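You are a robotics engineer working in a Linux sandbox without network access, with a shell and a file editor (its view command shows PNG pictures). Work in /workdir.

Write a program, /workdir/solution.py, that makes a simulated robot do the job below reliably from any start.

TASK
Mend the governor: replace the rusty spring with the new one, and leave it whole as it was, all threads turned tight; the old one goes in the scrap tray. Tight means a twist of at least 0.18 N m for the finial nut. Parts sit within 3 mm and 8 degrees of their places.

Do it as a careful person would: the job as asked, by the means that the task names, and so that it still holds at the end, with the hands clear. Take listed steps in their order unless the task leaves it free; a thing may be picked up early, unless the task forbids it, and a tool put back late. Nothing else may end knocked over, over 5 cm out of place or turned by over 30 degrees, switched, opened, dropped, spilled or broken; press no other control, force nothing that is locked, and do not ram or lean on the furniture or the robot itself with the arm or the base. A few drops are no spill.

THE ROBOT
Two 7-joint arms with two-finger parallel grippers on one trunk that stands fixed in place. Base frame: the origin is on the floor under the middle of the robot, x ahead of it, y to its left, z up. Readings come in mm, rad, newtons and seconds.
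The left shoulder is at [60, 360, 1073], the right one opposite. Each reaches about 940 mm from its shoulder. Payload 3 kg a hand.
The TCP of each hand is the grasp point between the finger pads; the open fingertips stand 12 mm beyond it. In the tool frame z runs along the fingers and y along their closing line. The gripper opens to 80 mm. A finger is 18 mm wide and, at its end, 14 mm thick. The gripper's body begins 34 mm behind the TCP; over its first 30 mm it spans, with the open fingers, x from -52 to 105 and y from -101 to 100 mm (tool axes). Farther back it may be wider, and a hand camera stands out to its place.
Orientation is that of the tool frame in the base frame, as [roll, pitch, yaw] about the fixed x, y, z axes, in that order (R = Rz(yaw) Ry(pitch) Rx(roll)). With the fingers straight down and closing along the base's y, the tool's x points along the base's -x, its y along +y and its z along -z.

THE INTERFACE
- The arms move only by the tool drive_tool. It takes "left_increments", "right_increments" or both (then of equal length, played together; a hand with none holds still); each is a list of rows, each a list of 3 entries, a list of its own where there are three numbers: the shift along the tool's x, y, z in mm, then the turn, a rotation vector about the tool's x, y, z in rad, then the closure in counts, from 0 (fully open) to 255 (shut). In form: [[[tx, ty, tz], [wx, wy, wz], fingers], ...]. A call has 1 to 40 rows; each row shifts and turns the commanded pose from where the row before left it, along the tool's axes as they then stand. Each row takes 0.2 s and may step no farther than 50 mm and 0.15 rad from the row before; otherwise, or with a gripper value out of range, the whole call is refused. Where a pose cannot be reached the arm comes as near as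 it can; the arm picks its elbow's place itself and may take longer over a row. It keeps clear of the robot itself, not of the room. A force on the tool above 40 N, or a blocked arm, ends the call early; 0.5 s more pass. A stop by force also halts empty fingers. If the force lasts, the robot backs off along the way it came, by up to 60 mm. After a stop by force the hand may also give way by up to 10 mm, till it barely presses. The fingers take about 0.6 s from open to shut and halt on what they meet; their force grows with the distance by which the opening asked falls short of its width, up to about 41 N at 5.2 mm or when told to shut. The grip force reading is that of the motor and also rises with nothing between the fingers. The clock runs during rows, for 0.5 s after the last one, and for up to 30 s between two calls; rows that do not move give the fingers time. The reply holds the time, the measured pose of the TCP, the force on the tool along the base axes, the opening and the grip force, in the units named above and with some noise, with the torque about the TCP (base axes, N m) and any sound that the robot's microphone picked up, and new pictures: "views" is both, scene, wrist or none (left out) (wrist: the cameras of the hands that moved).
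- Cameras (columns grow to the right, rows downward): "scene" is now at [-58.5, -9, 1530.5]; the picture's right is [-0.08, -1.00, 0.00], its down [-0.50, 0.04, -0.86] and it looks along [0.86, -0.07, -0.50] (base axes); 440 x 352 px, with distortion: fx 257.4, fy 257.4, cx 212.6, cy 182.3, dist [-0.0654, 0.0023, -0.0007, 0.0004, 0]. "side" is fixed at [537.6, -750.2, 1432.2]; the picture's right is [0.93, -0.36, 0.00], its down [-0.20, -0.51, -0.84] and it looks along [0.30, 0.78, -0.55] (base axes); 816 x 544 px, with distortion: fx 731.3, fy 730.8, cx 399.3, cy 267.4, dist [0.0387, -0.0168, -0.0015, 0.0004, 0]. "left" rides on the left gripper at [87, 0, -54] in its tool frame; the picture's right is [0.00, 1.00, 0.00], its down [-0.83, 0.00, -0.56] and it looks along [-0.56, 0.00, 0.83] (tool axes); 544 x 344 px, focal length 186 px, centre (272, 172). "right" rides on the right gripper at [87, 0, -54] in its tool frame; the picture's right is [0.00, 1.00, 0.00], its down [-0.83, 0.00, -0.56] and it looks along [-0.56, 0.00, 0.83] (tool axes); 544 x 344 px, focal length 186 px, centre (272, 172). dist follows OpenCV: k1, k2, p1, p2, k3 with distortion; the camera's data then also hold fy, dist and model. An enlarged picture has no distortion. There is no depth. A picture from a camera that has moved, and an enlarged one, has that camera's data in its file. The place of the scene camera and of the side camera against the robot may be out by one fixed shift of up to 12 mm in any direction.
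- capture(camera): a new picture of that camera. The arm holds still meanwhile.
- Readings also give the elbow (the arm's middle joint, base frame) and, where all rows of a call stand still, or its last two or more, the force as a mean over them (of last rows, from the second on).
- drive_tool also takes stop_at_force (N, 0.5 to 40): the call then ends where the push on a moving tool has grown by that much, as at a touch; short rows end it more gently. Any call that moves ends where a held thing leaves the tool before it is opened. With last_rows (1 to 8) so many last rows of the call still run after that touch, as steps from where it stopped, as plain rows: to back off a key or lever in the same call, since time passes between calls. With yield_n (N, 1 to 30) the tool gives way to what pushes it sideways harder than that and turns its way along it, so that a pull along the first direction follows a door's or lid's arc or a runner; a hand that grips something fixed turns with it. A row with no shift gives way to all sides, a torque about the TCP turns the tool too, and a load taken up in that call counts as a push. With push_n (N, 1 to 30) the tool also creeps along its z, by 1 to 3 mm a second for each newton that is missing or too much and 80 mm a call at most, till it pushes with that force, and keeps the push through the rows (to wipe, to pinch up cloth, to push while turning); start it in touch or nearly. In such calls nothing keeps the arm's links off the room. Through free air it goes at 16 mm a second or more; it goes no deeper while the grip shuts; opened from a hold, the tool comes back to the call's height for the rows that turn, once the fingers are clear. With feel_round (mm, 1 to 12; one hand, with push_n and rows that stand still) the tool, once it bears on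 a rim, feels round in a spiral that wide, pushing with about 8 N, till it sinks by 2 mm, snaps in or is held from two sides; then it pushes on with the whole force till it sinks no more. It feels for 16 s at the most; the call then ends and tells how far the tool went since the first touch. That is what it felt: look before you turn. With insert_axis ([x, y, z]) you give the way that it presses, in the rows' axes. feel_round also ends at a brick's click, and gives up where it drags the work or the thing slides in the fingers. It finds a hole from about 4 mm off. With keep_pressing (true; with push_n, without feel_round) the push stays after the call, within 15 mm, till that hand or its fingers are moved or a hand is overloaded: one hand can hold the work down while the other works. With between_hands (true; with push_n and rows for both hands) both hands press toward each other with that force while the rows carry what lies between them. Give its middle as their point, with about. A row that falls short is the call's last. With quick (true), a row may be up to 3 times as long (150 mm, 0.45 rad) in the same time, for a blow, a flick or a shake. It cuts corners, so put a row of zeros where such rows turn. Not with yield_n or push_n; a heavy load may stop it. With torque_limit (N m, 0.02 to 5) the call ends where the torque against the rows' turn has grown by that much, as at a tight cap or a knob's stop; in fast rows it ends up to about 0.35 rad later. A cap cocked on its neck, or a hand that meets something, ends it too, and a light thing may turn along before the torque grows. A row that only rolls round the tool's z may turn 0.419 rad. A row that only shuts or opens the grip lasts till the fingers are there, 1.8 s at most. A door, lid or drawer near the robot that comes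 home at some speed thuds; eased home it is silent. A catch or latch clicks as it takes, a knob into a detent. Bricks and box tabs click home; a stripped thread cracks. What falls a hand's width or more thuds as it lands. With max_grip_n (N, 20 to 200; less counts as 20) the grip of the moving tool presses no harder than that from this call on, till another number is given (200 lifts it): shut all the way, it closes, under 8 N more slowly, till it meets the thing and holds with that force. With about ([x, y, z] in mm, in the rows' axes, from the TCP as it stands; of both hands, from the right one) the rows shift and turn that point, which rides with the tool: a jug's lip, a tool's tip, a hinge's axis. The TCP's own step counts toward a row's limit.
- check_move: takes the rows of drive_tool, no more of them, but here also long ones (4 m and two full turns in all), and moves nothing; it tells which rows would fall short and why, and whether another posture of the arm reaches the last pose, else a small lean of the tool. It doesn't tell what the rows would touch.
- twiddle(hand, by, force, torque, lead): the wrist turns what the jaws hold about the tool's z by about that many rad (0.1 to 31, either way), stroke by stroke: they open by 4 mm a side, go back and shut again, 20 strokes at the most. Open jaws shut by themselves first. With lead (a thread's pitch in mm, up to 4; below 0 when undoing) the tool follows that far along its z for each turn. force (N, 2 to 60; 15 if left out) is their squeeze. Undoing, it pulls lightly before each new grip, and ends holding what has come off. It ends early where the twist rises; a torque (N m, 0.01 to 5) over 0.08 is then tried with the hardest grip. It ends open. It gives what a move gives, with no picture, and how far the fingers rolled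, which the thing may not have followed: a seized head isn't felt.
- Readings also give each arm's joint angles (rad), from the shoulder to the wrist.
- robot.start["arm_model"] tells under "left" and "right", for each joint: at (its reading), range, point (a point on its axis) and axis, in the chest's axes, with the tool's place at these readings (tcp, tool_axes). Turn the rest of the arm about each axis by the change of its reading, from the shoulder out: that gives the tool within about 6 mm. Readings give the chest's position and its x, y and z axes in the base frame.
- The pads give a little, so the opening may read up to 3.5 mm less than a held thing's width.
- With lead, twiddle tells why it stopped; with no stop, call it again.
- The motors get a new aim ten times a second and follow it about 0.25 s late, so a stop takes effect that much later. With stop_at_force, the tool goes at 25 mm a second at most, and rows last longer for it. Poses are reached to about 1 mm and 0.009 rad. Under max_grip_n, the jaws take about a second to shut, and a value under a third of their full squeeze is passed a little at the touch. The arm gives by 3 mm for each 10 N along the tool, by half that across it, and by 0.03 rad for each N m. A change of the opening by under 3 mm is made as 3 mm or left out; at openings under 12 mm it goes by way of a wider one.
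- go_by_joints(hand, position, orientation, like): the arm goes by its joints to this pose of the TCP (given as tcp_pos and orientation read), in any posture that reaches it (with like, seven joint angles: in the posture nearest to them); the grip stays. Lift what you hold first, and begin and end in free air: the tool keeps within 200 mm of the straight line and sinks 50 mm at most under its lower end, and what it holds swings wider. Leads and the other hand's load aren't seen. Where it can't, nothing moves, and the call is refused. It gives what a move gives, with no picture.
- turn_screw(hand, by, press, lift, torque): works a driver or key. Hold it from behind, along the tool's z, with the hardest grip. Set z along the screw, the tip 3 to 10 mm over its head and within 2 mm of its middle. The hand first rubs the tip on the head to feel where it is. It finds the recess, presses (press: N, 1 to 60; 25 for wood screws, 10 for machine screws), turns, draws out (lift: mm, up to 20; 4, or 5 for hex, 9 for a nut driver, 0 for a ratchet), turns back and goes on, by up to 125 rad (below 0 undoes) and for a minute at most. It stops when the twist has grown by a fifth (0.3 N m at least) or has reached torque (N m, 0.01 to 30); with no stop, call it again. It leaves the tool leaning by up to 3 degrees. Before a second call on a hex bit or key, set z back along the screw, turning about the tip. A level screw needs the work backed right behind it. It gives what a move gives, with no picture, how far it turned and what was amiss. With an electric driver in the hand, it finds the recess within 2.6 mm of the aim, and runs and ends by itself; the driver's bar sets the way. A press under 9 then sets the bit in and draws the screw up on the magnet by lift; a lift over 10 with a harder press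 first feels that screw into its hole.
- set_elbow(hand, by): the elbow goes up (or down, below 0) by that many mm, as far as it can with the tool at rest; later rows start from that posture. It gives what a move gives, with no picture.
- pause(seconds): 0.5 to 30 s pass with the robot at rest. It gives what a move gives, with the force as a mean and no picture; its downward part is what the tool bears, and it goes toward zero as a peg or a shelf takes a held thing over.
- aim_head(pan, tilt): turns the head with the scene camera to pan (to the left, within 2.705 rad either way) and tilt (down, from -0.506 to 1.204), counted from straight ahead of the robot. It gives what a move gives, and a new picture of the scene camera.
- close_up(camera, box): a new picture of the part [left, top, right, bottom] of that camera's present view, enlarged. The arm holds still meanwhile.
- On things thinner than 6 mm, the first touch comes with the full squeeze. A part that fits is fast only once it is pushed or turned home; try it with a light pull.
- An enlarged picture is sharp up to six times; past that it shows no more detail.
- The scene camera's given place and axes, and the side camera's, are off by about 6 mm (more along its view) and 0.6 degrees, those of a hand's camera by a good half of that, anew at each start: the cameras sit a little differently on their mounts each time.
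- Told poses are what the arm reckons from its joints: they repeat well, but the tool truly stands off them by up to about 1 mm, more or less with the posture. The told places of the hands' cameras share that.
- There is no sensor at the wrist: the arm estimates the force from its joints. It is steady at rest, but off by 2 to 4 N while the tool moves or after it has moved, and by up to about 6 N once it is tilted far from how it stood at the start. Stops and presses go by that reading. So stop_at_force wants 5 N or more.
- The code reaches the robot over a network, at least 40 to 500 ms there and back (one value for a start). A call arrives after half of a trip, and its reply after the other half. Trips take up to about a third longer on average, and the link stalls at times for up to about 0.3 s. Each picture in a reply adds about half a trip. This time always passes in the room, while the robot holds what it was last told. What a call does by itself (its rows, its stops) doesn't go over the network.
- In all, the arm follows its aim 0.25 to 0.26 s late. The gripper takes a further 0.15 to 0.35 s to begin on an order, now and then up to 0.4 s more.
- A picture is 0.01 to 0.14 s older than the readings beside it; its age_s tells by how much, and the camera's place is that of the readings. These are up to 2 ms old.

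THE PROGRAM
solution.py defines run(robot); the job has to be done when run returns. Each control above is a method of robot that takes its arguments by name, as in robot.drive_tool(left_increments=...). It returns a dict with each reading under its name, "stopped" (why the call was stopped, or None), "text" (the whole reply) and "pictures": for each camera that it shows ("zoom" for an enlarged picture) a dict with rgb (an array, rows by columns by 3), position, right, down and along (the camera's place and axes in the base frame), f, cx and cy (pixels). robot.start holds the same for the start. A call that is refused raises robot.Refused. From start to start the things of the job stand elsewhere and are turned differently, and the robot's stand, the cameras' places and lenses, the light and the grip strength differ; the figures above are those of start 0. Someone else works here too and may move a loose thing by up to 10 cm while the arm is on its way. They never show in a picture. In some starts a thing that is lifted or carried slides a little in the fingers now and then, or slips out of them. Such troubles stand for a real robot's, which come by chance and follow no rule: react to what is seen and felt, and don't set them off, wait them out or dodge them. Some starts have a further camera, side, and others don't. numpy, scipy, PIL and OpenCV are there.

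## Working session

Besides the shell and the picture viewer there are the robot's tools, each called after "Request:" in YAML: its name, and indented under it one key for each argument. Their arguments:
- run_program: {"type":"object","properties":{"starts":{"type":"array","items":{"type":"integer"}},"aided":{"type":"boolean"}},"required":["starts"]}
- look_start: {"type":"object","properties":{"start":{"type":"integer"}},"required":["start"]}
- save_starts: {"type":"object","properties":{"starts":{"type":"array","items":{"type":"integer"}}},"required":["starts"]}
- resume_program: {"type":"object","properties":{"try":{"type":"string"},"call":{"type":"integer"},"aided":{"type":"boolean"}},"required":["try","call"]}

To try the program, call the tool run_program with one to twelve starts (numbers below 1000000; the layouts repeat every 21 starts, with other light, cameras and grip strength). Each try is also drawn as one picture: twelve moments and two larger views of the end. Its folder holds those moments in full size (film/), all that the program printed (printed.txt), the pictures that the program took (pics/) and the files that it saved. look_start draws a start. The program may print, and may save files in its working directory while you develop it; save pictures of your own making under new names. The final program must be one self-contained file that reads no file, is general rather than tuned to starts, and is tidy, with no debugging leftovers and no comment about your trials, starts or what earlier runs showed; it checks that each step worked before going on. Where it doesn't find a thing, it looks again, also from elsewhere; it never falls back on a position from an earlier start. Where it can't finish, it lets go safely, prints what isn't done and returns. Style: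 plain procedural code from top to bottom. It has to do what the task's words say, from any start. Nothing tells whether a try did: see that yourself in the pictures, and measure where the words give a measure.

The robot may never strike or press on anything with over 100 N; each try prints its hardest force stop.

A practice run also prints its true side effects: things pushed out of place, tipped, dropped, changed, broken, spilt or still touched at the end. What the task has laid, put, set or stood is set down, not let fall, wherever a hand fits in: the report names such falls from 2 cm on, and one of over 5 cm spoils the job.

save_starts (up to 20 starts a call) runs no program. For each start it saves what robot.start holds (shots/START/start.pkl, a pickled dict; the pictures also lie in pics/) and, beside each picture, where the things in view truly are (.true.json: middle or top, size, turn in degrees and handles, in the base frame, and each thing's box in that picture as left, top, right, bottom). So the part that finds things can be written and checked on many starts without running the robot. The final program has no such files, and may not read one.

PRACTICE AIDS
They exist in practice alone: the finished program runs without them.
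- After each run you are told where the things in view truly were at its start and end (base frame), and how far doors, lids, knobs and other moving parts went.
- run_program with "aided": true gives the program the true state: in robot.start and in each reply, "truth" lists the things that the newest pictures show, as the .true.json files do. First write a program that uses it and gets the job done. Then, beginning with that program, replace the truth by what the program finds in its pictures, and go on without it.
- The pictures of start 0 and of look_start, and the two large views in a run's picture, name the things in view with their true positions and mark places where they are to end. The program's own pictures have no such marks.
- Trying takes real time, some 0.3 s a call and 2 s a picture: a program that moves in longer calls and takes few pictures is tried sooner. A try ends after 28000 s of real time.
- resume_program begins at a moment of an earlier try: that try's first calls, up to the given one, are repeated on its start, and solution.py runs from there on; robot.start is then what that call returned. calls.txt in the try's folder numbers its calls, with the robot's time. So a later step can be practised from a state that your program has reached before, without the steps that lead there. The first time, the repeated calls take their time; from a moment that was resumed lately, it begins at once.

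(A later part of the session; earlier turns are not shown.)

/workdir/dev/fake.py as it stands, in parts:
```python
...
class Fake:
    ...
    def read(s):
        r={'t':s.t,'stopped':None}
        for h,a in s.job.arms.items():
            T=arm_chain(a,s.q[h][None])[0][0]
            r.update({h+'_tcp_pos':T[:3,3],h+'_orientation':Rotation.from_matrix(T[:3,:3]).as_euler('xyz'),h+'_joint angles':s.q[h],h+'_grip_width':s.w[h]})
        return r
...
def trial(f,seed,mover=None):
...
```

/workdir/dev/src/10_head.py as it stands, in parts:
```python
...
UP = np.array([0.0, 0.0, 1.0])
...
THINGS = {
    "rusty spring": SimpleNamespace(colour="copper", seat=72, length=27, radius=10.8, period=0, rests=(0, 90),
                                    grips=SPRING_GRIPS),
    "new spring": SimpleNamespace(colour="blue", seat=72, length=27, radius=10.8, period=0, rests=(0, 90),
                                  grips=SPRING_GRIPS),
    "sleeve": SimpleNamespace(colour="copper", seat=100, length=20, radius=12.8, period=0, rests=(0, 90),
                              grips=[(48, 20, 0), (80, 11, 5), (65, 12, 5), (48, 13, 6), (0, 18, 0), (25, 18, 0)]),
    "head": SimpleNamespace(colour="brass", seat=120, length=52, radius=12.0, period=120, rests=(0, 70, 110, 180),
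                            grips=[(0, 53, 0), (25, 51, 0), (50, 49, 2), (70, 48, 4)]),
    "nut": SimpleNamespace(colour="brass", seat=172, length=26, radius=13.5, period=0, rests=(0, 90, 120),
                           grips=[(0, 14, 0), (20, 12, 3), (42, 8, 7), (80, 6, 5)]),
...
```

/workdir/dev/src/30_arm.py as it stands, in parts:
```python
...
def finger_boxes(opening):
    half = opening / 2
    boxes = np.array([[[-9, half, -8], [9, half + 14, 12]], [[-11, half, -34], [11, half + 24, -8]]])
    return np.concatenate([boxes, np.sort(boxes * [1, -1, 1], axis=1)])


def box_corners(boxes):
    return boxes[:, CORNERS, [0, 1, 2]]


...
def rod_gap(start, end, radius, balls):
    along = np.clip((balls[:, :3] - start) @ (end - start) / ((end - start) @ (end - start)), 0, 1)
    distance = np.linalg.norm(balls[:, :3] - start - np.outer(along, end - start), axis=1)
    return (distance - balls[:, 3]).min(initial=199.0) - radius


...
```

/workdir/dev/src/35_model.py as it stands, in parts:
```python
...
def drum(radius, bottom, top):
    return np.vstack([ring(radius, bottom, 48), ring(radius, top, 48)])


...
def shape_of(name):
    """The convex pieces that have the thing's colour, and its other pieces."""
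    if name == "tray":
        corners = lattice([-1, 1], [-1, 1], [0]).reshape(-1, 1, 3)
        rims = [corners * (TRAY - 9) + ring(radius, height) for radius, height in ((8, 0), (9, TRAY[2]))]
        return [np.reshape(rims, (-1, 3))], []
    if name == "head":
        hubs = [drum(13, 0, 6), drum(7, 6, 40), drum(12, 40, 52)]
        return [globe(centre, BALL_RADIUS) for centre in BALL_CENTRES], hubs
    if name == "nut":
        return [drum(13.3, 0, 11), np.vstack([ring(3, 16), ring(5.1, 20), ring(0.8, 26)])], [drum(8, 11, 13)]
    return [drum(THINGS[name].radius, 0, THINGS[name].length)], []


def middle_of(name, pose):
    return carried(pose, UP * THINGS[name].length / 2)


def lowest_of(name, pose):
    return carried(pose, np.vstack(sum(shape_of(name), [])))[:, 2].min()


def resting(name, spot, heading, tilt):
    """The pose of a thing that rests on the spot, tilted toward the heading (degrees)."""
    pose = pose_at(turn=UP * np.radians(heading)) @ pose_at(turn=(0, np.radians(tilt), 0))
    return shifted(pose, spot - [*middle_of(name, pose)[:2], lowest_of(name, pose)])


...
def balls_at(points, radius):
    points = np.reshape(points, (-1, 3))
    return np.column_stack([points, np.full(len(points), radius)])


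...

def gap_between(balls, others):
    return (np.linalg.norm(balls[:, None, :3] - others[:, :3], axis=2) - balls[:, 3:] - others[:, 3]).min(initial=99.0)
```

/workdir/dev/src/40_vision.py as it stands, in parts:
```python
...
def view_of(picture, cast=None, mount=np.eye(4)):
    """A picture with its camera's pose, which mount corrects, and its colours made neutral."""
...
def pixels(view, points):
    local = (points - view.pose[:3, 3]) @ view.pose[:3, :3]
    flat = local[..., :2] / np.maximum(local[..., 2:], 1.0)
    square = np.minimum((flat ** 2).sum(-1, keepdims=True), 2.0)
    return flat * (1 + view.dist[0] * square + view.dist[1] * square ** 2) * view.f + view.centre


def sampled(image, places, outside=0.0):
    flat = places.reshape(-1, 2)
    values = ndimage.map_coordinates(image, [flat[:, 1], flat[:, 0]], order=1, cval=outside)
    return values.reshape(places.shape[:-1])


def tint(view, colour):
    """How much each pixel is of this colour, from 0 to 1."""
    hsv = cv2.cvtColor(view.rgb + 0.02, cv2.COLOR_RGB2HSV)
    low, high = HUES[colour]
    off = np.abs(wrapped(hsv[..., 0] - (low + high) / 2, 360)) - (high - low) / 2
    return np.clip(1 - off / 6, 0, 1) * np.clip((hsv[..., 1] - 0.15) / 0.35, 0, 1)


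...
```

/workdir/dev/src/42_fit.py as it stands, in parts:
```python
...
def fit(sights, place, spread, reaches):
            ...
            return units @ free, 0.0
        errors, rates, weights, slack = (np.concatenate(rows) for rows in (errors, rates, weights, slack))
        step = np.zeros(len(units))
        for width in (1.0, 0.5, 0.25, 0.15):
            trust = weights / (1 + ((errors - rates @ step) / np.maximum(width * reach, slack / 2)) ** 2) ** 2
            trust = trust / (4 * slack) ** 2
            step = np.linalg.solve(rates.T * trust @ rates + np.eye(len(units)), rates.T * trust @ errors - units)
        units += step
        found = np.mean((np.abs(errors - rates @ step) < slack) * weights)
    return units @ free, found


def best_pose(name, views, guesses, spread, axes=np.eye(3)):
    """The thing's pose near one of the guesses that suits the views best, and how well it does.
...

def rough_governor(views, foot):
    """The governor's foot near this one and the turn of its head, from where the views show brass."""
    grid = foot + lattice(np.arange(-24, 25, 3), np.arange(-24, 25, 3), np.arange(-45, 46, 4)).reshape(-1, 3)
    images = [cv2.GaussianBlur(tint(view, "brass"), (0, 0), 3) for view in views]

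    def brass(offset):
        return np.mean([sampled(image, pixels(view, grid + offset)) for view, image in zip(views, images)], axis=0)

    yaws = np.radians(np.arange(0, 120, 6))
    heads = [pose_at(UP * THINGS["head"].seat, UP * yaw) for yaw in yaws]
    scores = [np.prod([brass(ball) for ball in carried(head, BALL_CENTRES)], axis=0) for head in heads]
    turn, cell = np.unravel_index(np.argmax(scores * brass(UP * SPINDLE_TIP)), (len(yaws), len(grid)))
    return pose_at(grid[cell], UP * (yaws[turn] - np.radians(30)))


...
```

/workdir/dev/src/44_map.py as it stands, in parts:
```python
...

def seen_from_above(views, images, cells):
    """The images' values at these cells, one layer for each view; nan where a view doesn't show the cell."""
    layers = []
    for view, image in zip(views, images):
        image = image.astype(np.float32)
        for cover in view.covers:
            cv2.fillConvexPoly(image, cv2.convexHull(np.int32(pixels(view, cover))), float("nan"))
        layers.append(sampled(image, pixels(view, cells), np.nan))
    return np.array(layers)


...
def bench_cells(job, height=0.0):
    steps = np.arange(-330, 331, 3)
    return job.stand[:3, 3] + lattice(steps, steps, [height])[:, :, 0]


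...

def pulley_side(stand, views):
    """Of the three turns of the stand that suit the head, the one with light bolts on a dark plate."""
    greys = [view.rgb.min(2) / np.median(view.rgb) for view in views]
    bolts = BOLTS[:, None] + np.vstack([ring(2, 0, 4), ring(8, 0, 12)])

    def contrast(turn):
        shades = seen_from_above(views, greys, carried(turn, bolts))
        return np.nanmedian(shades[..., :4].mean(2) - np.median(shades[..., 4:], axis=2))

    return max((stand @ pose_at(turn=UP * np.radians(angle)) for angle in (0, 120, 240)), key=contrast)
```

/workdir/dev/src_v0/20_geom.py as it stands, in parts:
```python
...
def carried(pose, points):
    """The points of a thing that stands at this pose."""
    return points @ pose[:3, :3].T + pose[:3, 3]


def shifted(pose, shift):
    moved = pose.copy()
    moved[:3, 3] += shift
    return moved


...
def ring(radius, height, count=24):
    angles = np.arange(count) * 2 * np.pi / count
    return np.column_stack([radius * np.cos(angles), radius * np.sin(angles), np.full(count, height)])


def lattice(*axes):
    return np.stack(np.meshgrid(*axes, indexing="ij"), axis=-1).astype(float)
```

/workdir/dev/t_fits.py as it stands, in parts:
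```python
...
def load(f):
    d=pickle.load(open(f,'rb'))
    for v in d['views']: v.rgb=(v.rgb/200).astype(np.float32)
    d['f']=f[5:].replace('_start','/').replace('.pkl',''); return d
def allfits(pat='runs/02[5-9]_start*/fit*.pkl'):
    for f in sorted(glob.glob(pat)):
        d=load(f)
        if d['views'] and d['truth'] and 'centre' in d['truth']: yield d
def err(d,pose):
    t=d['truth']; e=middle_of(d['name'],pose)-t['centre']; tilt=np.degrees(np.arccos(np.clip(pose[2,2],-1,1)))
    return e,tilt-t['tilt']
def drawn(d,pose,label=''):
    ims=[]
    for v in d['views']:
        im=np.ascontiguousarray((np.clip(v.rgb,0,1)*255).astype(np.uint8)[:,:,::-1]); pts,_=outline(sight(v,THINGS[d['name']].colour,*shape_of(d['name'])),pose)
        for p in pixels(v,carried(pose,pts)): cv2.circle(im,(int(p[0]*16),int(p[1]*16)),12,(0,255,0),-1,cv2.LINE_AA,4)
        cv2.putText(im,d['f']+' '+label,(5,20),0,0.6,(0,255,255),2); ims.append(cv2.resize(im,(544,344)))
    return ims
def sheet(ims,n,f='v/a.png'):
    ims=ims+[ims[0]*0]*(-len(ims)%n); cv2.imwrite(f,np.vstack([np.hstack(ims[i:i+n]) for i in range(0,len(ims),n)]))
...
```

```bash
cd /workdir; cut -c1-230 runs/026_start19/log.txt | tail -40; sed -n 80,150p runs/026_start19/calls.txt | cut -c1-140; df -h /workdir | tail -1
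```

```text
  57.9 # 51  bring nut bench
  57.9 # 51    pick nut 0
 127.7 # 58        > twiddle {'hand': 'right', 'by': -12.5, 'force': 22, 'lead': -1.25} tcp [749.6  -5.3 928.9] w 41.0 F [-0.6  1.   0.9] | fingers rolled: -12.497 strokes: 6 
 191.1 # 60        > twiddle {'hand': 'right', 'by': -12.5, 'force': 22, 'lead': -1.25} tcp [749.6  -5.4 930.8] w 41.0 F [-1.2  1.1 -0.4] | fingers rolled: -12.497 strokes: 5 
 254.4 # 62        > twiddle {'hand': 'right', 'by': -12.5, 'force': 22, 'lead': -1.25} tcp [749.6  -5.3 933.6] w 41.0 F [-0.1  0.4  0.8] | fingers rolled: -12.497 strokes: 5 
 273.0 # 64        > twiddle {'hand': 'right', 'by': -12.5, 'force': 22, 'lead': -1.25} tcp [750.1  -5.1 939. ] w 25.9 F [-0.8  2.5  0. ] | fingers rolled: -3.316 strokes: 2 stopped: it has come off its thread and is still held 
 274.9 # 66      = pick held nut tcp [750.3  -5.3 950.8] tilt 0 head 48 q [ 0.17  0.98  0.56  0.98 -0.48  1.31 -3.32] w 25.9 cpu 0.5
 274.9 # 66    set_down nut
 274.9 # 66      carry
 281.5 # 70          fit6 nut found 0.97 mid [635.5  36.7 782.7] tilt 1.7 moved [ 0.2 -0.4 -0.1] | err [ 0.5 -0.3 -0.3] true tilt 0 yaw -29.0
 282.5 # 71        = carry goal [636.1  36.3 740.4] tcp [636.1  35.6 784.5] tilt 2 head -60 q [ 0.4   0.87  0.25  1.54 -0.32  0.77 -1.3 ] w 25.9 cpu 1.0
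 282.5 # 71      lower
 284.8 # 72          > drive_tool {'stop_at_force': 6} tcp [636.3  35.8 753.9] w 25.9 F [0.5 0.9 1.8] | stopped in row 6 (right hand): touch; the commanded pose now lies on the row's line, as far along as the tool got 
 284.8 # 72        = lower -0.6 cpu 0.0
 287.4 # 75        fit7 nut found 0.97 mid [636.9  36.  752.9] tilt 0.4 moved [0.3 0.7 0. ] | err [ 0.9 -0.  -0.1] true tilt 0 yaw -29.0
 287.4 # 75  bring head bench
 287.4 # 75    pick head 0
 301.0 # 83      = pick held head tcp [749.9  -6.2 989.2] tilt 0 head -60 q [ 0.32  0.9   0.29  0.93 -0.23  1.35 -1.54] w 23.2 cpu 0.2
 301.0 # 83    set_down head
 301.0 # 83      carry
 303.9 # 85          > drive_tool {} tcp [632.7 -76.5 896.4] w 0.0 F [ 0.4 -0.1  1.6] | heard: thud stopped in row 9 (right hand): the held thing left the tool 
 303.9 # 85          travel failed to [600.3 -96.  823.8] dump 2 tcp [632.7 -76.5 896.4] tilt 0 head -60 q [ 0.16  0.5   0.32  1.87 -0.21  0.8  -1.5 ] w 0.0
 303.9 # 85        = carry None tcp [632.7 -76.5 896.4] tilt 0 head -60 q [ 0.16  0.5   0.32  1.87 -0.21  0.8  -1.5 ] w 0.0 cpu 0.5
 303.9 # 85    find head
 318.1 # 97        fit8 head found 0.00 mid [744.1 324.3 769.4] tilt 0.0 moved [0. 0. 0.] | err [102.1 328.3  11.4] true tilt 111 yaw 25.0
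 332.3 #103        fit9 head found 0.19 mid [682.6 260.4 772.6] tilt 70.0 moved [-4.6  2.2  3.2] | err [ 40.6 264.4  14.6] true tilt 111 yaw 25.0
 344.9 #111        fit10 head found 0.13 mid [ 791.1 -159.4  773. ] tilt 0.0 moved [-4.1 -3.7  3.6] | err [ 149.1 -155.4   15. ] true tilt 111 yaw 25.0
 361.0 #123        fit11 head found 0.00 mid [741.1 324.3 769.4] tilt 0.0 moved [0. 0. 0.] | err [ 99.1 328.3  11.4] true tilt 111 yaw 25.0
 371.9 #129        fit12 head found 0.17 mid [693.1 260.5 770.2] tilt 0.0 moved [6.  2.2 0.8] | err [ 51.1 264.5  12.2] true tilt 111 yaw 25.0
 383.7 #136        fit13 head found 0.13 mid [ 791.1 -159.8  773.6] tilt 0.0 moved [-4.1 -4.1  4.2] | err [ 149.1 -155.8   15.6] true tilt 111 yaw 25.0
 410.2 #154        fit14 head found 0.20 mid [686.6 268.2 764.4] tilt 70.0 moved [ 2.5  6.9 -5. ] | err [ 44.6 272.2   6.4] true tilt 111 yaw 25.0
 410.2 #154        fit15 head found 0.21 mid [686.5 268.1 764.7] tilt 70.0 moved [-0.1 -0.   0. ] | err [ 44.5 272.1   6.7] true tilt 111 yaw 25.0
 421.8 #161        fit16 head found 0.07 mid [ 717.1 -153.2  771.4] tilt 70.0 moved [-3.  -0.5  2. ] | err [  75.1 -149.2   13.4] true tilt 111 yaw 25.0
 428.9 #167        fit17 head found 0.09 mid [ 790.2 -156.7  760. ] tilt 110.0 moved [-1.9 -4.  -9.4] | err [ 148.2 -152.7    2. ] true tilt 111 yaw 25.0
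 428.9 #167        fit18 head found 0.09 mid [ 790.1 -156.9  760.6] tilt 110.0 moved [-0.2 -0.2  0. ] | err [ 148.1 -152.9    2.6] true tilt 111 yaw 25.0
 444.6 #179        fit19 head found 0.00 mid [741.1 324.3 769.4] tilt 0.0 moved [0. 0. 0.] | err [ 99.1 328.3  11.4] true tilt 111 yaw 25.0
 453.4 #185        fit20 head found 0.08 mid [ 723.1 -160.9  773.8] tilt 0.0 moved [-0.  -2.2  4.4] | err [  81.1 -156.9   15.8] true tilt 111 yaw 25.0
 462.9 #191        > set_elbow {'hand': 'right', 'by': 31.89267174038355} tcp [576.3 151.3 903.4] w 0.0 F [-2.1  0.9  0.4] |  [ 286.  -201.1 1246.1]
 469.6 #194        fit21 head found 0.21 mid [682.6 260.3 772.5] tilt 70.0 moved [-1.5  5.   3.1] | err [ 40.6 264.3  14.5] true tilt 111 yaw 25.0
 478.1 #196    elbow out [ -42.9 -528.1 1334. ]
80 294.0 s drive_tool
81 296.1 s drive_tool
82 297.3 s drive_tool
83 301.0 s drive_tool
84 301.6 s check_move
85 303.9 s drive_tool
86 304.1 s check_move
87 307.1 s drive_tool
88 307.2 s capture
89 307.5 s check_move
90 310.9 s drive_tool
91 311.0 s capture
92 311.3 s check_move
93 314.5 s drive_tool
94 314.6 s capture
95 314.9 s check_move
96 318.1 s drive_tool
97 318.2 s capture
98 318.9 s check_move
99 325.4 s drive_tool
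100 325.5 s close_up
101 325.9 s check_move
102 332.3 s drive_tool
103 332.4 s close_up
104 333.7 s check_move
105 334.5 s drive_tool
106 339.0 s drive_tool
107 340.4 s drive_tool
108 340.5 s close_up
109 340.9 s check_move
110 344.9 s drive_tool
111 345.1 s close_up
112 346.1 s check_move
113 350.1 s drive_tool
114 350.3 s capture
115 350.5 s check_move
116 353.8 s drive_tool
117 353.9 s capture
118 354.1 s check_move
119 357.4 s drive_tool
120 357.5 s capture
121 357.8 s check_move
122 361.0 s drive_tool
123 361.1 s capture
124 361.8 s check_move
125 365.0 s drive_tool
126 365.1 s close_up
127 365.5 s check_move
128 371.9 s drive_tool
129 372.1 s close_up
130 373.2 s check_move
131 377.7 s drive_tool
132 379.1 s drive_tool
133 379.2 s close_up
134 379.6 s check_move
135 383.7 s drive_tool
136 383.8 s close_up
137 384.8 s check_move
138 389.0 s drive_tool
139 389.1 s capture
140 389.4 s check_move
141 392.6 s drive_tool
142 392.7 s capture
143 393.0 s check_move
144 396.2 s drive_tool
145 396.4 s capture
146 396.6 s check_move
147 399.9 s drive_tool
148 400.0 s capture
149 400.5 s check_move
150 403.3 s drive_tool
/dev/vda        252G  3.2G   78G   4% /
```

```bash
cd /workdir; cat dev/off.py; ls runs/026_start19/pics | grep png | tr '\n' ' '; cat runs/026_start19/pics/$(ls runs/026_start19/pics | grep json | sed -n 5p); cat dev/t_ortho.py; cat dev/t_bare.py
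```

```text
import sys,pickle,time,glob; sys.path.insert(0,'dev')
for f in sorted(glob.glob('dev/src/[1-8]*.py')): exec(compile(open(f).read(),f,'exec'))
from col import truth
np.set_printoptions(precision=2,suppress=True,linewidth=200)
def alltruth(s):
    th={}
    import json
    for k in (s%21,s%21+21):
        for f in glob.glob(f'shots/{k}/pics/*.true.json'):
            for t in json.load(open(f))['things']:
                if 'centre' in t or t['name'] not in th: th[t['name']]=t
    return th
def truejob(s,hand):
    d=pickle.load(open(f'shots/{s}/start.pkl','rb')); T=alltruth(s)
    job=SimpleNamespace(arm=arm_model(d,hand),bench=740.0,hand=hand)
    n=T['finial nut']; yaw=np.radians(n['yaw'])
    job.stand=pose_at([*n['centre'][:2],740],UP*yaw)
    t=T['scrap tray']; job.tray=pose_at([*(t.get('centre') or t['top'])[:2],740],UP*np.radians(t['yaw']))
    L=T.get('leaflet'); job.tall=np.zeros((0,4))
    if L:
        P=pose_at([*L['centre'][:2],740],UP*np.radians(L['yaw']))
        g=lattice(np.arange(-210,211,20),np.linspace(0,1,15),[0]).reshape(-1,3); g=np.column_stack([g[:,0],-96+135*g[:,1],265*g[:,1]])
        job.tall=balls_at(carried(P,g),10)
    job.clutter=np.zeros((0,4))
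    B=T.get('peg board')
    if B: job.clutter=balls_at(carried(pose_at([*B['centre'][:2],740],UP*np.radians(B['yaw'])),lattice(np.arange(-21,22,7),np.arange(-105,106,7),[16])),5)
    sp=T['spring']; c=np.array(sp['centre'])
    if sp['tilt']<45: P=pose_at(c-14*UP)
    else:
        a=np.radians(sp['yaw']+90); ax=np.array([np.cos(a),np.sin(a),0]); P=pose_at(c-14*ax,leaning(ax))
    job.places={'new spring':P}
    return job,d,T
000_left.png 000_right.png 000_scene.png 000_side.png 006_right.png 008_right.png 009_zoom.png 013_right.png 015_right.png 016_zoom.png 020_right.png 022_right.png 023_zoom.png 027_right.png 029_right.png 030_zoom.png 035_zoom.png 038_zoom.png 042_zoom.png 045_zoom.png 049_zoom.png 053_zoom.png 056_zoom.png 060_zoom.png 084_zoom.png 090_zoom.png 104_right.png 107_right.png 110_right.png 113_right.png 117_zoom.png 120_zoom.png 125_zoom.png 129_zoom.png 132_right.png 135_right.png 138_right.png 141_right.png 145_zoom.png 148_zoom.png 152_zoom.png 155_zoom.png 159_right.png 162_right.png 165_right.png 168_right.png 171_zoom.png 175_zoom.png 179_zoom.png 182_zoom.png 185_zoom.png 188_zoom.png 192_right.png 195_right.png 198_right.png 201_right.png 204_zoom.png 207_zoom.png 213_zoom.png 217_zoom.png {"position": [645.5, 40.7, 1129.2], "right": [0.8898, 0.4563, 0.0001], "down": [0.3778, -0.737, 0.5605], "along": [0.2559, -0.4987, -0.8282], "f": 185.8, "cx": 272.0, "cy": 172.0, "age_s": 0.021}exec(open('dev/off.py').read())
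import json
from PIL import Image
def views_of(d,n=8):
    out=[]
    fs=[f for f in sorted(glob.glob(d+'/pics/*')) if f.endswith(('right.png','left.png')) and '/000_' not in f][:n]
    for f in fs:
        j=json.load(open(f[:-3]+'json')); j=j.get('camera',j) if isinstance(j.get('camera'),dict) else j
        j['rgb']=np.array(Image.open(f).convert('RGB')); out.append(j)
    return out
def ortho(d):
    job=pickle.load(open(glob.glob(d+'/dump*ready.pkl')[0],'rb'))['job']; eye=job.eyes[job.hand]
    vs=[view_of(p,eye.cast,eye.mount) for p in views_of(d)]
    for v in vs:
        tool=v.told@np.linalg.inv(eye.seat); v.covers=list(carried(tool,box_corners(finger_boxes(80))))
    cells=bench_cells(job)
    return job,vs,cells
if __name__=='__main__':
    rows=[]
    for d in sys.argv[1:]:
        job,vs,cells=ortho(d)
        rgb=np.dstack([np.nanmedian(seen_from_above(vs,[v.rgb[...,k] for v in vs],cells),axis=0) for k in (2,1,0)])
        im=np.ascontiguousarray(cv2.resize(np.uint8(np.clip(np.nan_to_num(rgb)*255,0,255))[::-1,::-1],None,fx=2,fy=2)); cv2.circle(im,(221,221),133,(0,255,0),1); cv2.putText(im,d[5:],(5,20),0,0.6,(0,0,255),2)
        g=[cv2.GaussianBlur(np.log(v.rgb+0.05),(0,0),0.5) for v in vs]
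        L=np.array([seen_from_above(vs,[x[...,k] for x in g],cells) for k in range(3)])
        gr=np.sqrt(sum((np.gradient(L,axis=a)**2).sum(0) for a in (2,3)))
        e=np.nanmedian(gr,axis=0); e=cv2.cvtColor(cv2.resize(np.uint8(np.clip(np.nan_to_num(e)*1500,0,255))[::-1,::-1],None,fx=2,fy=2),cv2.COLOR_GRAY2BGR)
        rows.append(np.vstack([im,e]))
    cv2.imwrite('v/a.png',np.hstack(rows))
exec(open('dev/off.py').read())
def draw(job):
    im=np.clip(job.bare*4,0,255).astype(np.uint8); im=cv2.cvtColor(im,cv2.COLOR_GRAY2BGR); im[job.bare==0]=(90,40,0)
    im=cv2.resize(im[::-1,::-1],None,fx=3,fy=3,interpolation=0)
    def px(p): d=(p[:2]-job.stand[:2,3]); return (int(331-d[1]),int(331-d[0]))
    for b in job.tall[::3]: cv2.circle(im,px(b),1,(0,0,255),-1)
    for b in stand_solid(job.stand): cv2.circle(im,px(b),2,(0,160,0),-1)
    for n,p in job.places.items():
        for b in solid_of(n,p): cv2.circle(im,px(b),2,(0,255,255) if n!='new spring' else (255,0,255),-1)
    return im,px
if __name__=='__main__':
    ims=[]
    for f in sys.argv[2:]:
        job=pickle.load(open(f,'rb'))['job']; im,px=draw(job); cv2.putText(im,f[-30:],(5,20),0,0.6,(0,255,0),2); ims.append(im)
    cv2.imwrite(sys.argv[1],np.hstack(ims))
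```

```bash
cd /workdir; cat > dev/t_lost.py <<'EOF'
exec(open('dev/off.py').read())
import json
from PIL import Image
def wide(d,job):
    eye=job.eyes[job.hand]; out=[]
    for f in sorted(glob.glob(d+'/pics/*.png')):
        if f.endswith(job.hand+'.png') and '/000_' not in f:
            j=json.load(open(f[:-3]+'json')); j['rgb']=np.array(Image.open(f).convert('RGB'))
            v=view_of(j,eye.cast,eye.mount); v.n=int(f.split('/')[-1][:3]); tool=v.told@np.linalg.inv(eye.seat)
            v.covers=list(carried(tool,box_corners(finger_boxes(80 if len(out)<8 else 0)))); out.append(v)
    return out
def ortho(job,vs,h=10):
    cells=bench_cells(job,h)
    rgb=np.dstack([np.nanmean(seen_from_above(vs,[v.rgb[...,k] for v in vs],cells),axis=0) for k in (2,1,0)])
    return np.ascontiguousarray(cv2.resize(np.uint8(np.clip(np.nan_to_num(rgb)*255,0,255))[::-1,::-1],(600,600)))
if __name__=='__main__':
    rows=[]
    for s in (19,18,1):
        d=f'runs/026_start{s}'; job=pickle.load(open(glob.glob(d+'/dump*ready.pkl')[0],'rb'))['job']; vs=wide(d,job); print(s,[v.n for v in vs])
        rows.append(np.vstack([ortho(job,vs[:8]),ortho(job,vs[8:12])]))
    cv2.imwrite('v/a.png',np.hstack(rows))
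EOF
python dev/t_lost.py 2>&1 | grep -v Warn
```

```text
  rgb=np.dstack([np.nanmean(seen_from_above(vs,[v.rgb[...,k] for v in vs],cells),axis=0) for k in (2,1,0)])
19 [6, 8, 13, 15, 20, 22, 27, 29, 104, 107, 110, 113, 132, 135, 138, 141, 159, 162, 165, 168, 192, 195, 198, 201]
18 [6, 8, 13, 16, 21, 23, 28, 30, 88, 91, 94, 97, 124, 127, 130, 133, 156, 160, 163, 166, 189, 193, 196, 199]
1 [5, 8, 12, 15, 19, 22, 26, 29, 153, 156, 159, 162, 264, 267, 270, 274, 296, 299, 302, 305, 328, 331, 334, 338, 363, 367, 370, 373]
```

View /workdir/v/a.png

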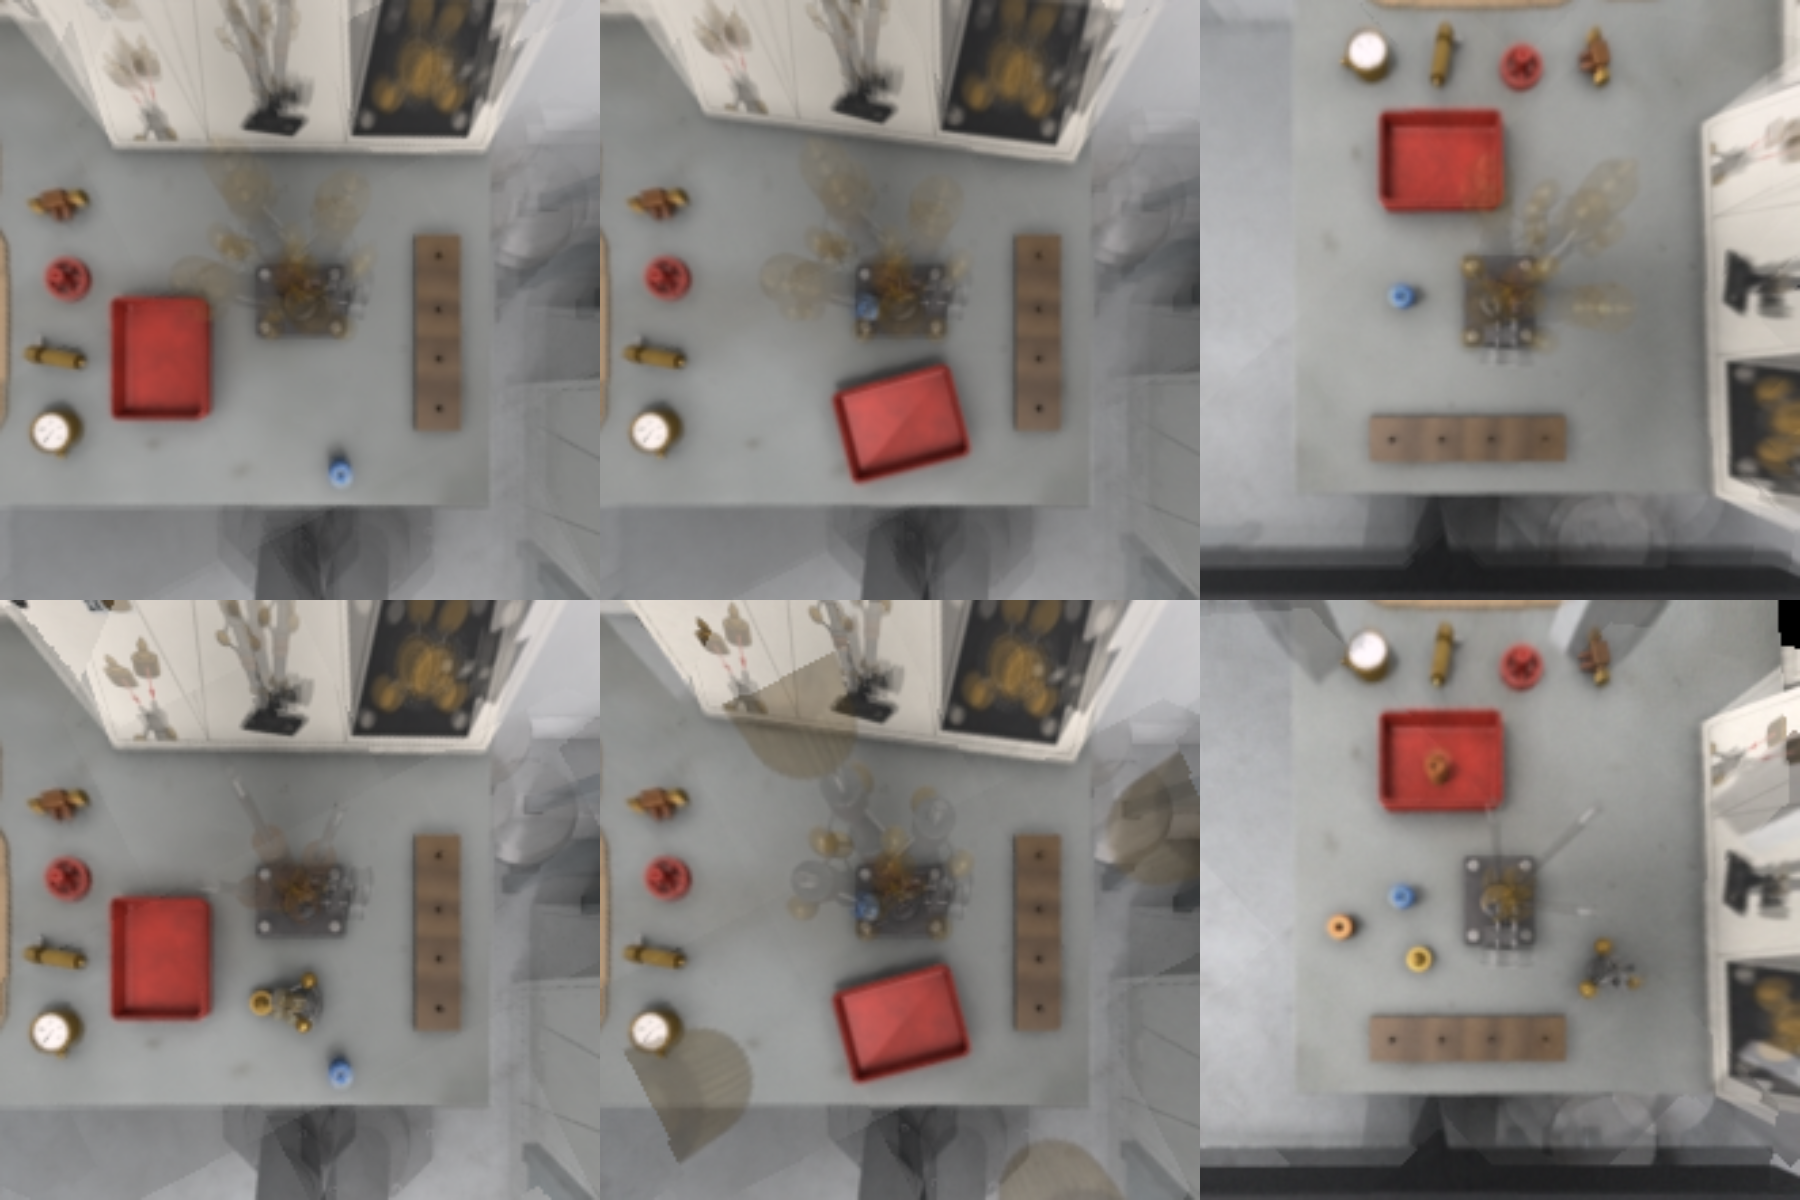

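```bash
cd /workdir; cp -r dev/src dev/src_v1; python - <<'EOF'
import re
def sub(f,a,b):
    s=open(f).read(); assert s.count(a)==1,(f,a,s.count(a)); open(f,'w').write(s.replace(a,b))
f='dev/src/35_model.py'
sub(f,'[drum(13.3, 0, 11), np.vstack([ring(3, 16), ring(5.1, 20), ring(0.8, 26)])], [drum(8, 11, 13)]','[drum(13.3, 0, 12), np.vstack([ring(3, 16), ring(5.1, 20), ring(0.8, 26)])], [drum(8, 12, 14)]')
sub(f,'''def gap_between(''','''def known_pieces(job):
    """Convex pieces that cover the governor's column and the parts whose places are known."""
    pieces = [carried(job.stand, drum(19, 8, 72)), carried(job.stand, drum(4, 72, SPINDLE_TIP))]
    for name, pose in job.places.items():
        pieces += [carried(pose, piece) for piece in sum(shape_of(name), []) if name != "tray"]
    return pieces


def gap_between(''')
f='dev/src/44_map.py'
s=open(f).read()
a=s.index('def seen_from_above'); b=s.index('def pulley_side')
s=s[:a]+'''def seen_from_above(views, images, cells, covers=()):
    """The images' values at these cells, one layer for each view; nan where a view doesn't show the cell."""
    layers = []
    for view, image in zip(views, images):
        image = image.astype(np.float32)
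        for cover in chain(view.covers, covers):
            hull = cv2.convexHull(np.int32(np.clip(pixels(view, cover), -9999, 9999).round()))
            cv2.fillConvexPoly(image, hull, float("nan"))
        layers.append(sampled(image, pixels(view, cells), np.nan))
    return np.array(layers)


def share_of(layers):
    return np.nansum(layers, axis=0) / np.maximum(np.isfinite(layers).sum(0), 1.5)


def bench_cells(job, height=0.0):
    steps = np.arange(-390, 391, 3)
    return job.stand[:3, 3] + lattice(steps, steps, [height])[:, :, 0]


def map_bench(job, views):
    """Notes how much bare bench there is around each cell, and where low things lie."""
    cells, covers = bench_cells(job), known_pieces(job)
    near = np.linalg.norm(cells - job.stand[:3, 3], axis=2) < 170
    greys = seen_from_above(views, [view.rgb.mean(2) for view in views], cells, covers)
    colours = seen_from_above(views, [np.ptp(view.rgb, axis=2) / (view.rgb.max(2) + 0.05) for view in views], cells)
    shades = greys / np.array([np.nanmedian(grey[near]) for grey in greys])[:, None, None]
    plain = np.where(np.isfinite(greys), (colours < 0.14) & (shades > 0.6), np.nan)
    job.bare = 3 * ndimage.distance_transform_edt(ndimage.median_filter(share_of(plain) > 0.45, 3))
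    job.clutter = balls_at(cells[::2, ::2][job.bare[::2, ::2] == 0] + 15 * UP, 5.0)


def likely_places(job, name, views, covers):
    """Spots on the bench where these views show the thing's colour; those first where it is new."""
    cells = bench_cells(job, 14)
    shares = (share_of(seen_from_above(each, [tint(view, THINGS[name].colour) for view in each], cells, hidden))
              for each, hidden in ((views, covers), (job.first_views, ())))
    now, before = (ndimage.gaussian_filter(share, 7 if name == "tray" else 2) for share in shares)
    peaks = (now == ndimage.maximum_filter(now, 13)) & (now > 0.08)
    return cells[peaks][np.argsort((0.8 * before - now)[peaks])] - 14 * UP


'''+s[b:]
open(f,'w').write(s)
EOF
cat > dev/t_lost2.py <<'EOF'
exec(open('dev/t_lost.py').read().split("if __name__")[0])
for s,name,true,k0 in ((19,'head',(642,-4),8),(18,'nut',(540,21),12),(1,'nut',(670,-316),12),(6,'sleeve',None,8),(3,'new spring',None,0)):
    d=f'runs/026_start{s}'; g=glob.glob(d+'/dump*fail.pkl')
    if not g: continue
    job=pickle.load(open(g[0],'rb'))['job']; vs=wide(d,job); job.first_views=vs[:8]; print(s,list(job.places),len(vs))
    for k in range(k0,len(vs),4):
        for cov in (known_pieces(job),()):
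            t=time.time(); sp=likely_places(job,name,vs[k:k+4],cov); print('  ',k,len(cov),len(sp),sp[:4,:2].round().tolist(),true,f'{time.time()-t:.1f}')
EOF
python dev/t_lost2.py 2>&1 | grep -v Warn
```

```text
19 ['rusty spring', 'sleeve', 'tray', 'new spring', 'nut'] 24
   8 8 35 [[660.0, -15.0], [615.0, -9.0], [1119.0, 138.0], [1086.0, 201.0]] (642, -4) 0.1
   8 0 37 [[636.0, 36.0], [660.0, -15.0], [615.0, -9.0], [1119.0, 138.0]] (642, -4) 0.1
   12 8 36 [[660.0, -15.0], [615.0, -9.0], [1122.0, 138.0], [1086.0, 201.0]] (642, -4) 0.1
   12 0 38 [[636.0, 36.0], [660.0, -15.0], [615.0, -9.0], [1122.0, 138.0]] (642, -4) 0.1
   16 8 34 [[660.0, -15.0], [612.0, -9.0], [1125.0, 108.0], [1065.0, 15.0]] (642, -4) 0.1
   16 0 36 [[636.0, 36.0], [660.0, -15.0], [612.0, -9.0], [1125.0, 108.0]] (642, -4) 0.1
   20 8 36 [[660.0, -18.0], [612.0, -12.0], [1002.0, -129.0], [1098.0, 219.0]] (642, -4) 0.1
   20 0 39 [[636.0, 33.0], [660.0, -18.0], [612.0, -12.0], [1002.0, -129.0]] (642, -4) 0.1
18 ['rusty spring', 'sleeve', 'head', 'tray', 'new spring'] 24
   12 11 33 [[540.0, 15.0], [1083.0, 42.0], [999.0, -135.0], [1140.0, 141.0]] (540, 21) 0.1
   12 0 41 [[540.0, 15.0], [810.0, 69.0], [1083.0, 42.0], [999.0, -135.0]] (540, 21) 0.1
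   16 11 31 [[540.0, 15.0], [1050.0, 165.0], [1074.0, -153.0], [1068.0, -180.0]] (540, 21) 0.1
   16 0 38 [[540.0, 15.0], [762.0, -21.0], [819.0, -45.0], [1050.0, 165.0]] (540, 21) 0.1
   20 11 31 [[543.0, 15.0], [1140.0, 228.0], [1002.0, -120.0], [975.0, -81.0]] (540, 21) 0.1
   20 0 39 [[543.0, 15.0], [840.0, 105.0], [1140.0, 228.0], [1002.0, -120.0]] (540, 21) 0.1
1 ['tray', 'rusty spring', 'new spring', 'sleeve', 'head'] 28
   12 11 26 [[663.0, -315.0], [333.0, -489.0], [534.0, -489.0], [390.0, -393.0]] (670, -316) 0.1
   12 0 36 [[663.0, -315.0], [333.0, -489.0], [534.0, -489.0], [390.0, -393.0]] (670, -316) 0.1
   16 11 24 [[663.0, -315.0], [534.0, -489.0], [390.0, -393.0], [663.0, -429.0]] (670, -316) 0.1
   16 0 34 [[663.0, -315.0], [534.0, -489.0], [390.0, -393.0], [663.0, -429.0]] (670, -316) 0.1
   20 11 21 [[663.0, -315.0], [669.0, -438.0], [396.0, -399.0], [360.0, -435.0]] (670, -316) 0.1
   20 0 28 [[663.0, -315.0], [552.0, -180.0], [507.0, -117.0], [546.0, -117.0]] (670, -316) 0.1
   24 11 33 [[663.0, -318.0], [342.0, -465.0], [699.0, -465.0], [396.0, -381.0]] (670, -316) 0.1
   24 0 39 [[663.0, -318.0], [555.0, -30.0], [342.0, -465.0], [699.0, -465.0]] (670, -316) 0.1
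6 ['tray', 'nut', 'head', 'rusty spring', 'new spring'] 24
   8 13 24 [[662.0, 138.0], [809.0, -156.0], [926.0, -63.0], [881.0, -48.0]] None 0.1
   8 0 25 [[695.0, 15.0], [662.0, 138.0], [809.0, -156.0], [926.0, -63.0]] None 0.1
   12 13 28 [[662.0, 138.0], [809.0, -156.0], [908.0, 0.0], [920.0, -69.0]] None 0.1
   12 0 29 [[695.0, 15.0], [662.0, 138.0], [809.0, -156.0], [908.0, 0.0]] None 0.1
   16 13 27 [[662.0, 141.0], [812.0, -156.0], [395.0, -24.0], [398.0, 18.0]] None 0.1
   16 0 28 [[698.0, 12.0], [662.0, 141.0], [812.0, -156.0], [395.0, -24.0]] None 0.1
   20 13 26 [[659.0, 135.0], [599.0, -399.0], [626.0, -408.0], [809.0, -159.0]] None 0.1
   20 0 27 [[659.0, 135.0], [695.0, 15.0], [599.0, -399.0], [626.0, -408.0]] None 0.1
```

```bash
cd /workdir; python - <<'EOF'
def sub(f,a,b):
    s=open(f).read(); assert s.count(a)==1,(f,a,s.count(a)); open(f,'w').write(s.replace(a,b))
f='dev/src/44_map.py'
sub(f,'''    return cells[peaks][np.argsort((0.8 * before - now)[peaks])] - 14 * UP
''','''    spots, top = cells[peaks][np.argsort((0.8 * before - now)[peaks])], job.stand[:3, 3] + 200 * UP
    return [spot - 14 * UP for spot in spots if rod_gap(top, 0.93 * spot + 0.07 * top, 0, job.tall) > 0]
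''')
f='dev/src/42_fit.py'
sub(f,'found = np.mean((np.abs(errors - rates @ step) < slack) * weights)','found = np.mean((np.abs(errors - rates @ step) < slack + 0.4) * weights)')
sub(f,'''def rough_governor(''','''def slid_onto_colour(name, views, guesses):
    """The guesses, each slid over the bench to where its pieces meet most of their colour."""
    shifts = lattice(np.arange(-12, 13), np.arange(-12, 13), [0]).reshape(-1, 1, 3) * (3.5 if name == "head" else 1)
    cores = np.array([piece.mean(0) for piece in shape_of(name)[0]])
    images = [cv2.GaussianBlur(tint(view, THINGS[name].colour), (0, 0), 12) for view in views]

    def colour(pose):
        return np.prod([sampled(image, pixels(view, carried(pose, cores) + shifts)) + 0.05
                        for view, image in zip(views, images)], axis=(0, 2))

    return [shifted(pose, shifts[colour(pose).argmax(), 0]) for pose in guesses]


def lying_pose(name, views, spot):
    """How the thing lies near this spot of the bench, and how well the views bear that out."""
    thing = THINGS[name]
    guesses = [resting(name, spot + 2 * UP, heading, tilt) for tilt in thing.rests
               for heading in range(0, 360 if tilt else thing.period or 1, 20 if thing.period else 30)]
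    if name == "head":
        guesses = slid_onto_colour(name, views, guesses)
    pose, found = best_pose(name, views, guesses, [6, 6, 5, 0, 0, 0.3])
    flat = best_pose(name, views, [shifted(pose, (spot[2] - lowest_of(name, pose)) * UP)], [3, 3, 0, 0, 0, 0.1])
    propped = best_pose(name, views, [pose], [2, 2, 2, 0.15, 0.15, 0.1])
    return max((flat, 0.12), ((pose, found), 0.08), (propped, 0), key=lambda trial: trial[0][1] + trial[1])[0]


def rough_governor(''')
f='dev/src/10_head.py'
sub(f,'rests=(0, 70, 110, 180)','rests=(0, 60, 111)')
sub(f,'rests=(0, 90, 120)','rests=(0, 90, 132)')
EOF
cat > dev/t_lying.py <<'EOF'
exec(open('dev/t_fits.py').read().split("if __name__")[0])
ims=[]
for d in allfits(sys.argv[1]):
    if list(d['spread'])!=[6,6,5,0,0,0.3]: continue
    spot=middle_of(d['name'],d['guesses'][0]); spot[2]=lowest_of(d['name'],d['guesses'][0])-3
    t=time.time(); pose,found=lying_pose(d['name'],d['views'],spot); e,tl=err(d,pose)
    near=np.linalg.norm(spot[:2]-d['truth']['centre'][:2])<50
    print(d['f'],d['name'],len(d['views']),'TRUE ' if near else 'false',f'{found:.2f}',e if near else '',f'tilt err {tl:.0f} of {d["truth"]["tilt"]} low {lowest_of(d["name"],pose)-spot[2]:.1f} {time.time()-t:.1f}s')
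    if (near and found<0.75) or (not near and found>0.33): ims+=drawn(d,pose,f'{found:.2f}')
if ims: sheet(ims[:20],4)
EOF
python dev/t_lying.py 'runs/02[56]_start*/fit*.pkl' 2>&1 | grep -v Warn | awk '/TRUE/ || $0 ~ /false 0\.[3-9]/'
```

```text
025/4/fit01 tray 2 TRUE  0.99 [ 0.29 -0.08 -1.57] tilt err 0 of 0 low 0.0 0.1s
025/4/fit03 new spring 2 TRUE  1.00 [-1.12  0.49 -1.57] tilt err 0 of 0 low 0.0 0.1s
026/0/fit01 tray 2 TRUE  1.00 [ 0.53 -0.28 -1.59] tilt err 0 of 0 low -1.0 0.1s
026/0/fit03 new spring 2 TRUE  0.79 [ 0.79 -0.61 -0.26] tilt err -0 of 90 low 0.0 0.2s
026/1/fit01 tray 2 TRUE  0.97 [-0.54  0.53 -1.45] tilt err 0 of 0 low -0.7 0.1s
026/1/fit03 new spring 2 TRUE  0.88 [ 0.13  1.21 -0.76] tilt err 0 of 0 low 0.0 0.1s
026/1/fit14 rusty spring 2 TRUE  1.00 [-0.66  0.82 -0.26] tilt err 0 of 0 low 4.5 0.1s
026/1/fit44 nut 2 false 0.31  tilt err -41 of 131 low -5.1 0.3s
026/10/fit01 tray 2 TRUE  0.95 [-0.52 -0.01 -0.2 ] tilt err 0 of 0 low 0.0 0.1s
026/10/fit03 new spring 2 TRUE  0.99 [-0.55  0.19 -0.2 ] tilt err 0 of 0 low 0.0 0.2s
026/10/fit27 nut 2 TRUE  1.00 [-0.93  0.48  0.3 ] tilt err 0 of 0 low 0.0 0.3s
026/12/fit01 tray 2 TRUE  0.98 [ 0.24  0.62 -0.18] tilt err 0 of 0 low 0.0 0.1s
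026/12/fit03 new spring 2 TRUE  0.95 [-0.15  0.32 -0.52] tilt err 0 of 0 low 7.7 0.2s
026/17/fit01 tray 2 TRUE  0.95 [-0.98 -0.31 -0.08] tilt err 0 of 0 low 0.0 0.1s
026/17/fit03 new spring 2 TRUE  0.99 [-1.36 -0.47 -0.08] tilt err 0 of 0 low 0.0 0.1s
026/18/fit01 tray 2 TRUE  1.00 [ 0.83 -0.21  0.05] tilt err 0 of 0 low 0.0 0.2s
026/18/fit03 new spring 2 TRUE  0.99 [ 0.22 -0.53  0.18] tilt err 0 of 0 low 8.1 0.2s
026/18/fit11 nut 2 TRUE  0.81 [ 0.57 -0.26  0.84] tilt err -0 of 132 low 0.0 0.3s
026/18/fit17 nut 2 TRUE  0.82 [ 0.48 -0.38  0.84] tilt err -0 of 132 low 0.0 0.3s
026/18/fit23 nut 2 TRUE  0.81 [ 0.32 -0.4   0.84] tilt err 0 of 132 low 0.0 0.3s
026/19/fit01 tray 2 TRUE  0.98 [ 0.48 -0.62 -0.84] tilt err 0 of 0 low -0.7 0.1s
026/19/fit04 new spring 2 TRUE  1.00 [ 0.32 -0.27 -0.1 ] tilt err 0 of 0 low 0.0 0.1s
026/19/fit09 head 2 false 0.35  tilt err -51 of 111 low 1.9 0.6s
026/19/fit12 head 2 false 0.38  tilt err 0 of 111 low -1.7 0.6s
026/19/fit14 head 2 false 0.35  tilt err 0 of 111 low -1.5 0.6s
026/19/fit21 head 2 false 0.37  tilt err 0 of 111 low -1.4 0.6s
026/2/fit01 tray 2 TRUE  0.93 [ 0.39  0.21 -0.75] tilt err 0 of 0 low 0.0 0.1s
026/2/fit03 new spring 2 TRUE  1.00 [-0.67 -0.12 -0.75] tilt err 0 of 0 low 0.0 0.2s
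026/20/fit01 tray 2 TRUE  0.97 [-0.67  0.12  0.16] tilt err 0 of 0 low 0.0 0.1s
026/20/fit03 new spring 2 TRUE  1.00 [-1.13  0.35  0.25] tilt err 0 of 0 low 8.1 0.2s
026/3/fit01 tray 2 TRUE  0.90 [ 1.11 -0.76 -0.88] tilt err 0 of 0 low -1.2 0.1s
026/3/fit03 new spring 2 TRUE  0.84 [ 1.19 -1.08 -0.51] tilt err -0 of 90 low -1.1 0.2s
026/3/fit05 new spring 2 TRUE  0.85 [ 1.12 -1.16 -0.67] tilt err -0 of 90 low -1.3 0.1s
026/3/fit07 new spring 2 TRUE  0.85 [ 1.12 -0.98 -0.64] tilt err -0 of 90 low -1.2 0.2s
026/3/fit09 new spring 2 TRUE  0.82 [ 1.19 -1.06 -0.66] tilt err -0 of 90 low -1.2 0.2s
026/6/fit01 tray 2 TRUE  0.97 [ 0.07 -0.85  0.33] tilt err 0 of 0 low 0.0 0.1s
026/6/fit03 new spring 2 TRUE  1.00 [ 0.79 -1.05  0.33] tilt err 0 of 0 low 0.0 0.2s
026/6/fit18 sleeve 2 false 0.32  tilt err 90 of 0 low 0.0 0.2s
026/6/fit20 sleeve 2 TRUE  0.97 [ 0.84 -1.13 -0.93] tilt err 0 of 0 low -1.8 0.1s
026/6/fit23 sleeve 2 false 0.34  tilt err 90 of 0 low 0.0 0.1s
026/6/fit25 sleeve 2 TRUE  0.97 [ 0.76 -0.93 -0.74] tilt err 0 of 0 low -1.6 0.1s
026/6/fit27 sleeve 2 false 0.32  tilt err 90 of 0 low -10.1 0.1s
026/6/fit28 sleeve 2 false 0.37  tilt err 90 of 0 low -3.9 0.1s
026/6/fit30 sleeve 2 TRUE  0.97 [ 0.68 -1.18 -0.71] tilt err 0 of 0 low -1.5 0.1s
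026/6/fit33 sleeve 2 false 0.37  tilt err 90 of 0 low 0.0 0.1s
026/6/fit35 sleeve 2 TRUE  0.97 [ 0.73 -1.   -0.79] tilt err 0 of 0 low -1.6 0.1s
026/8/fit01 tray 2 TRUE  0.97 [ 0.02 -0.3  -0.01] tilt err 0 of 0 low 0.0 0.1s
026/8/fit03 new spring 2 TRUE  1.00 [ 0.16 -0.34 -0.01] tilt err 0 of 0 low 0.0 0.1s
026/8/fit14 rusty spring 2 TRUE  1.00 [-0.12  0.49  0.43] tilt err 0 of 0 low 4.4 0.2s
```

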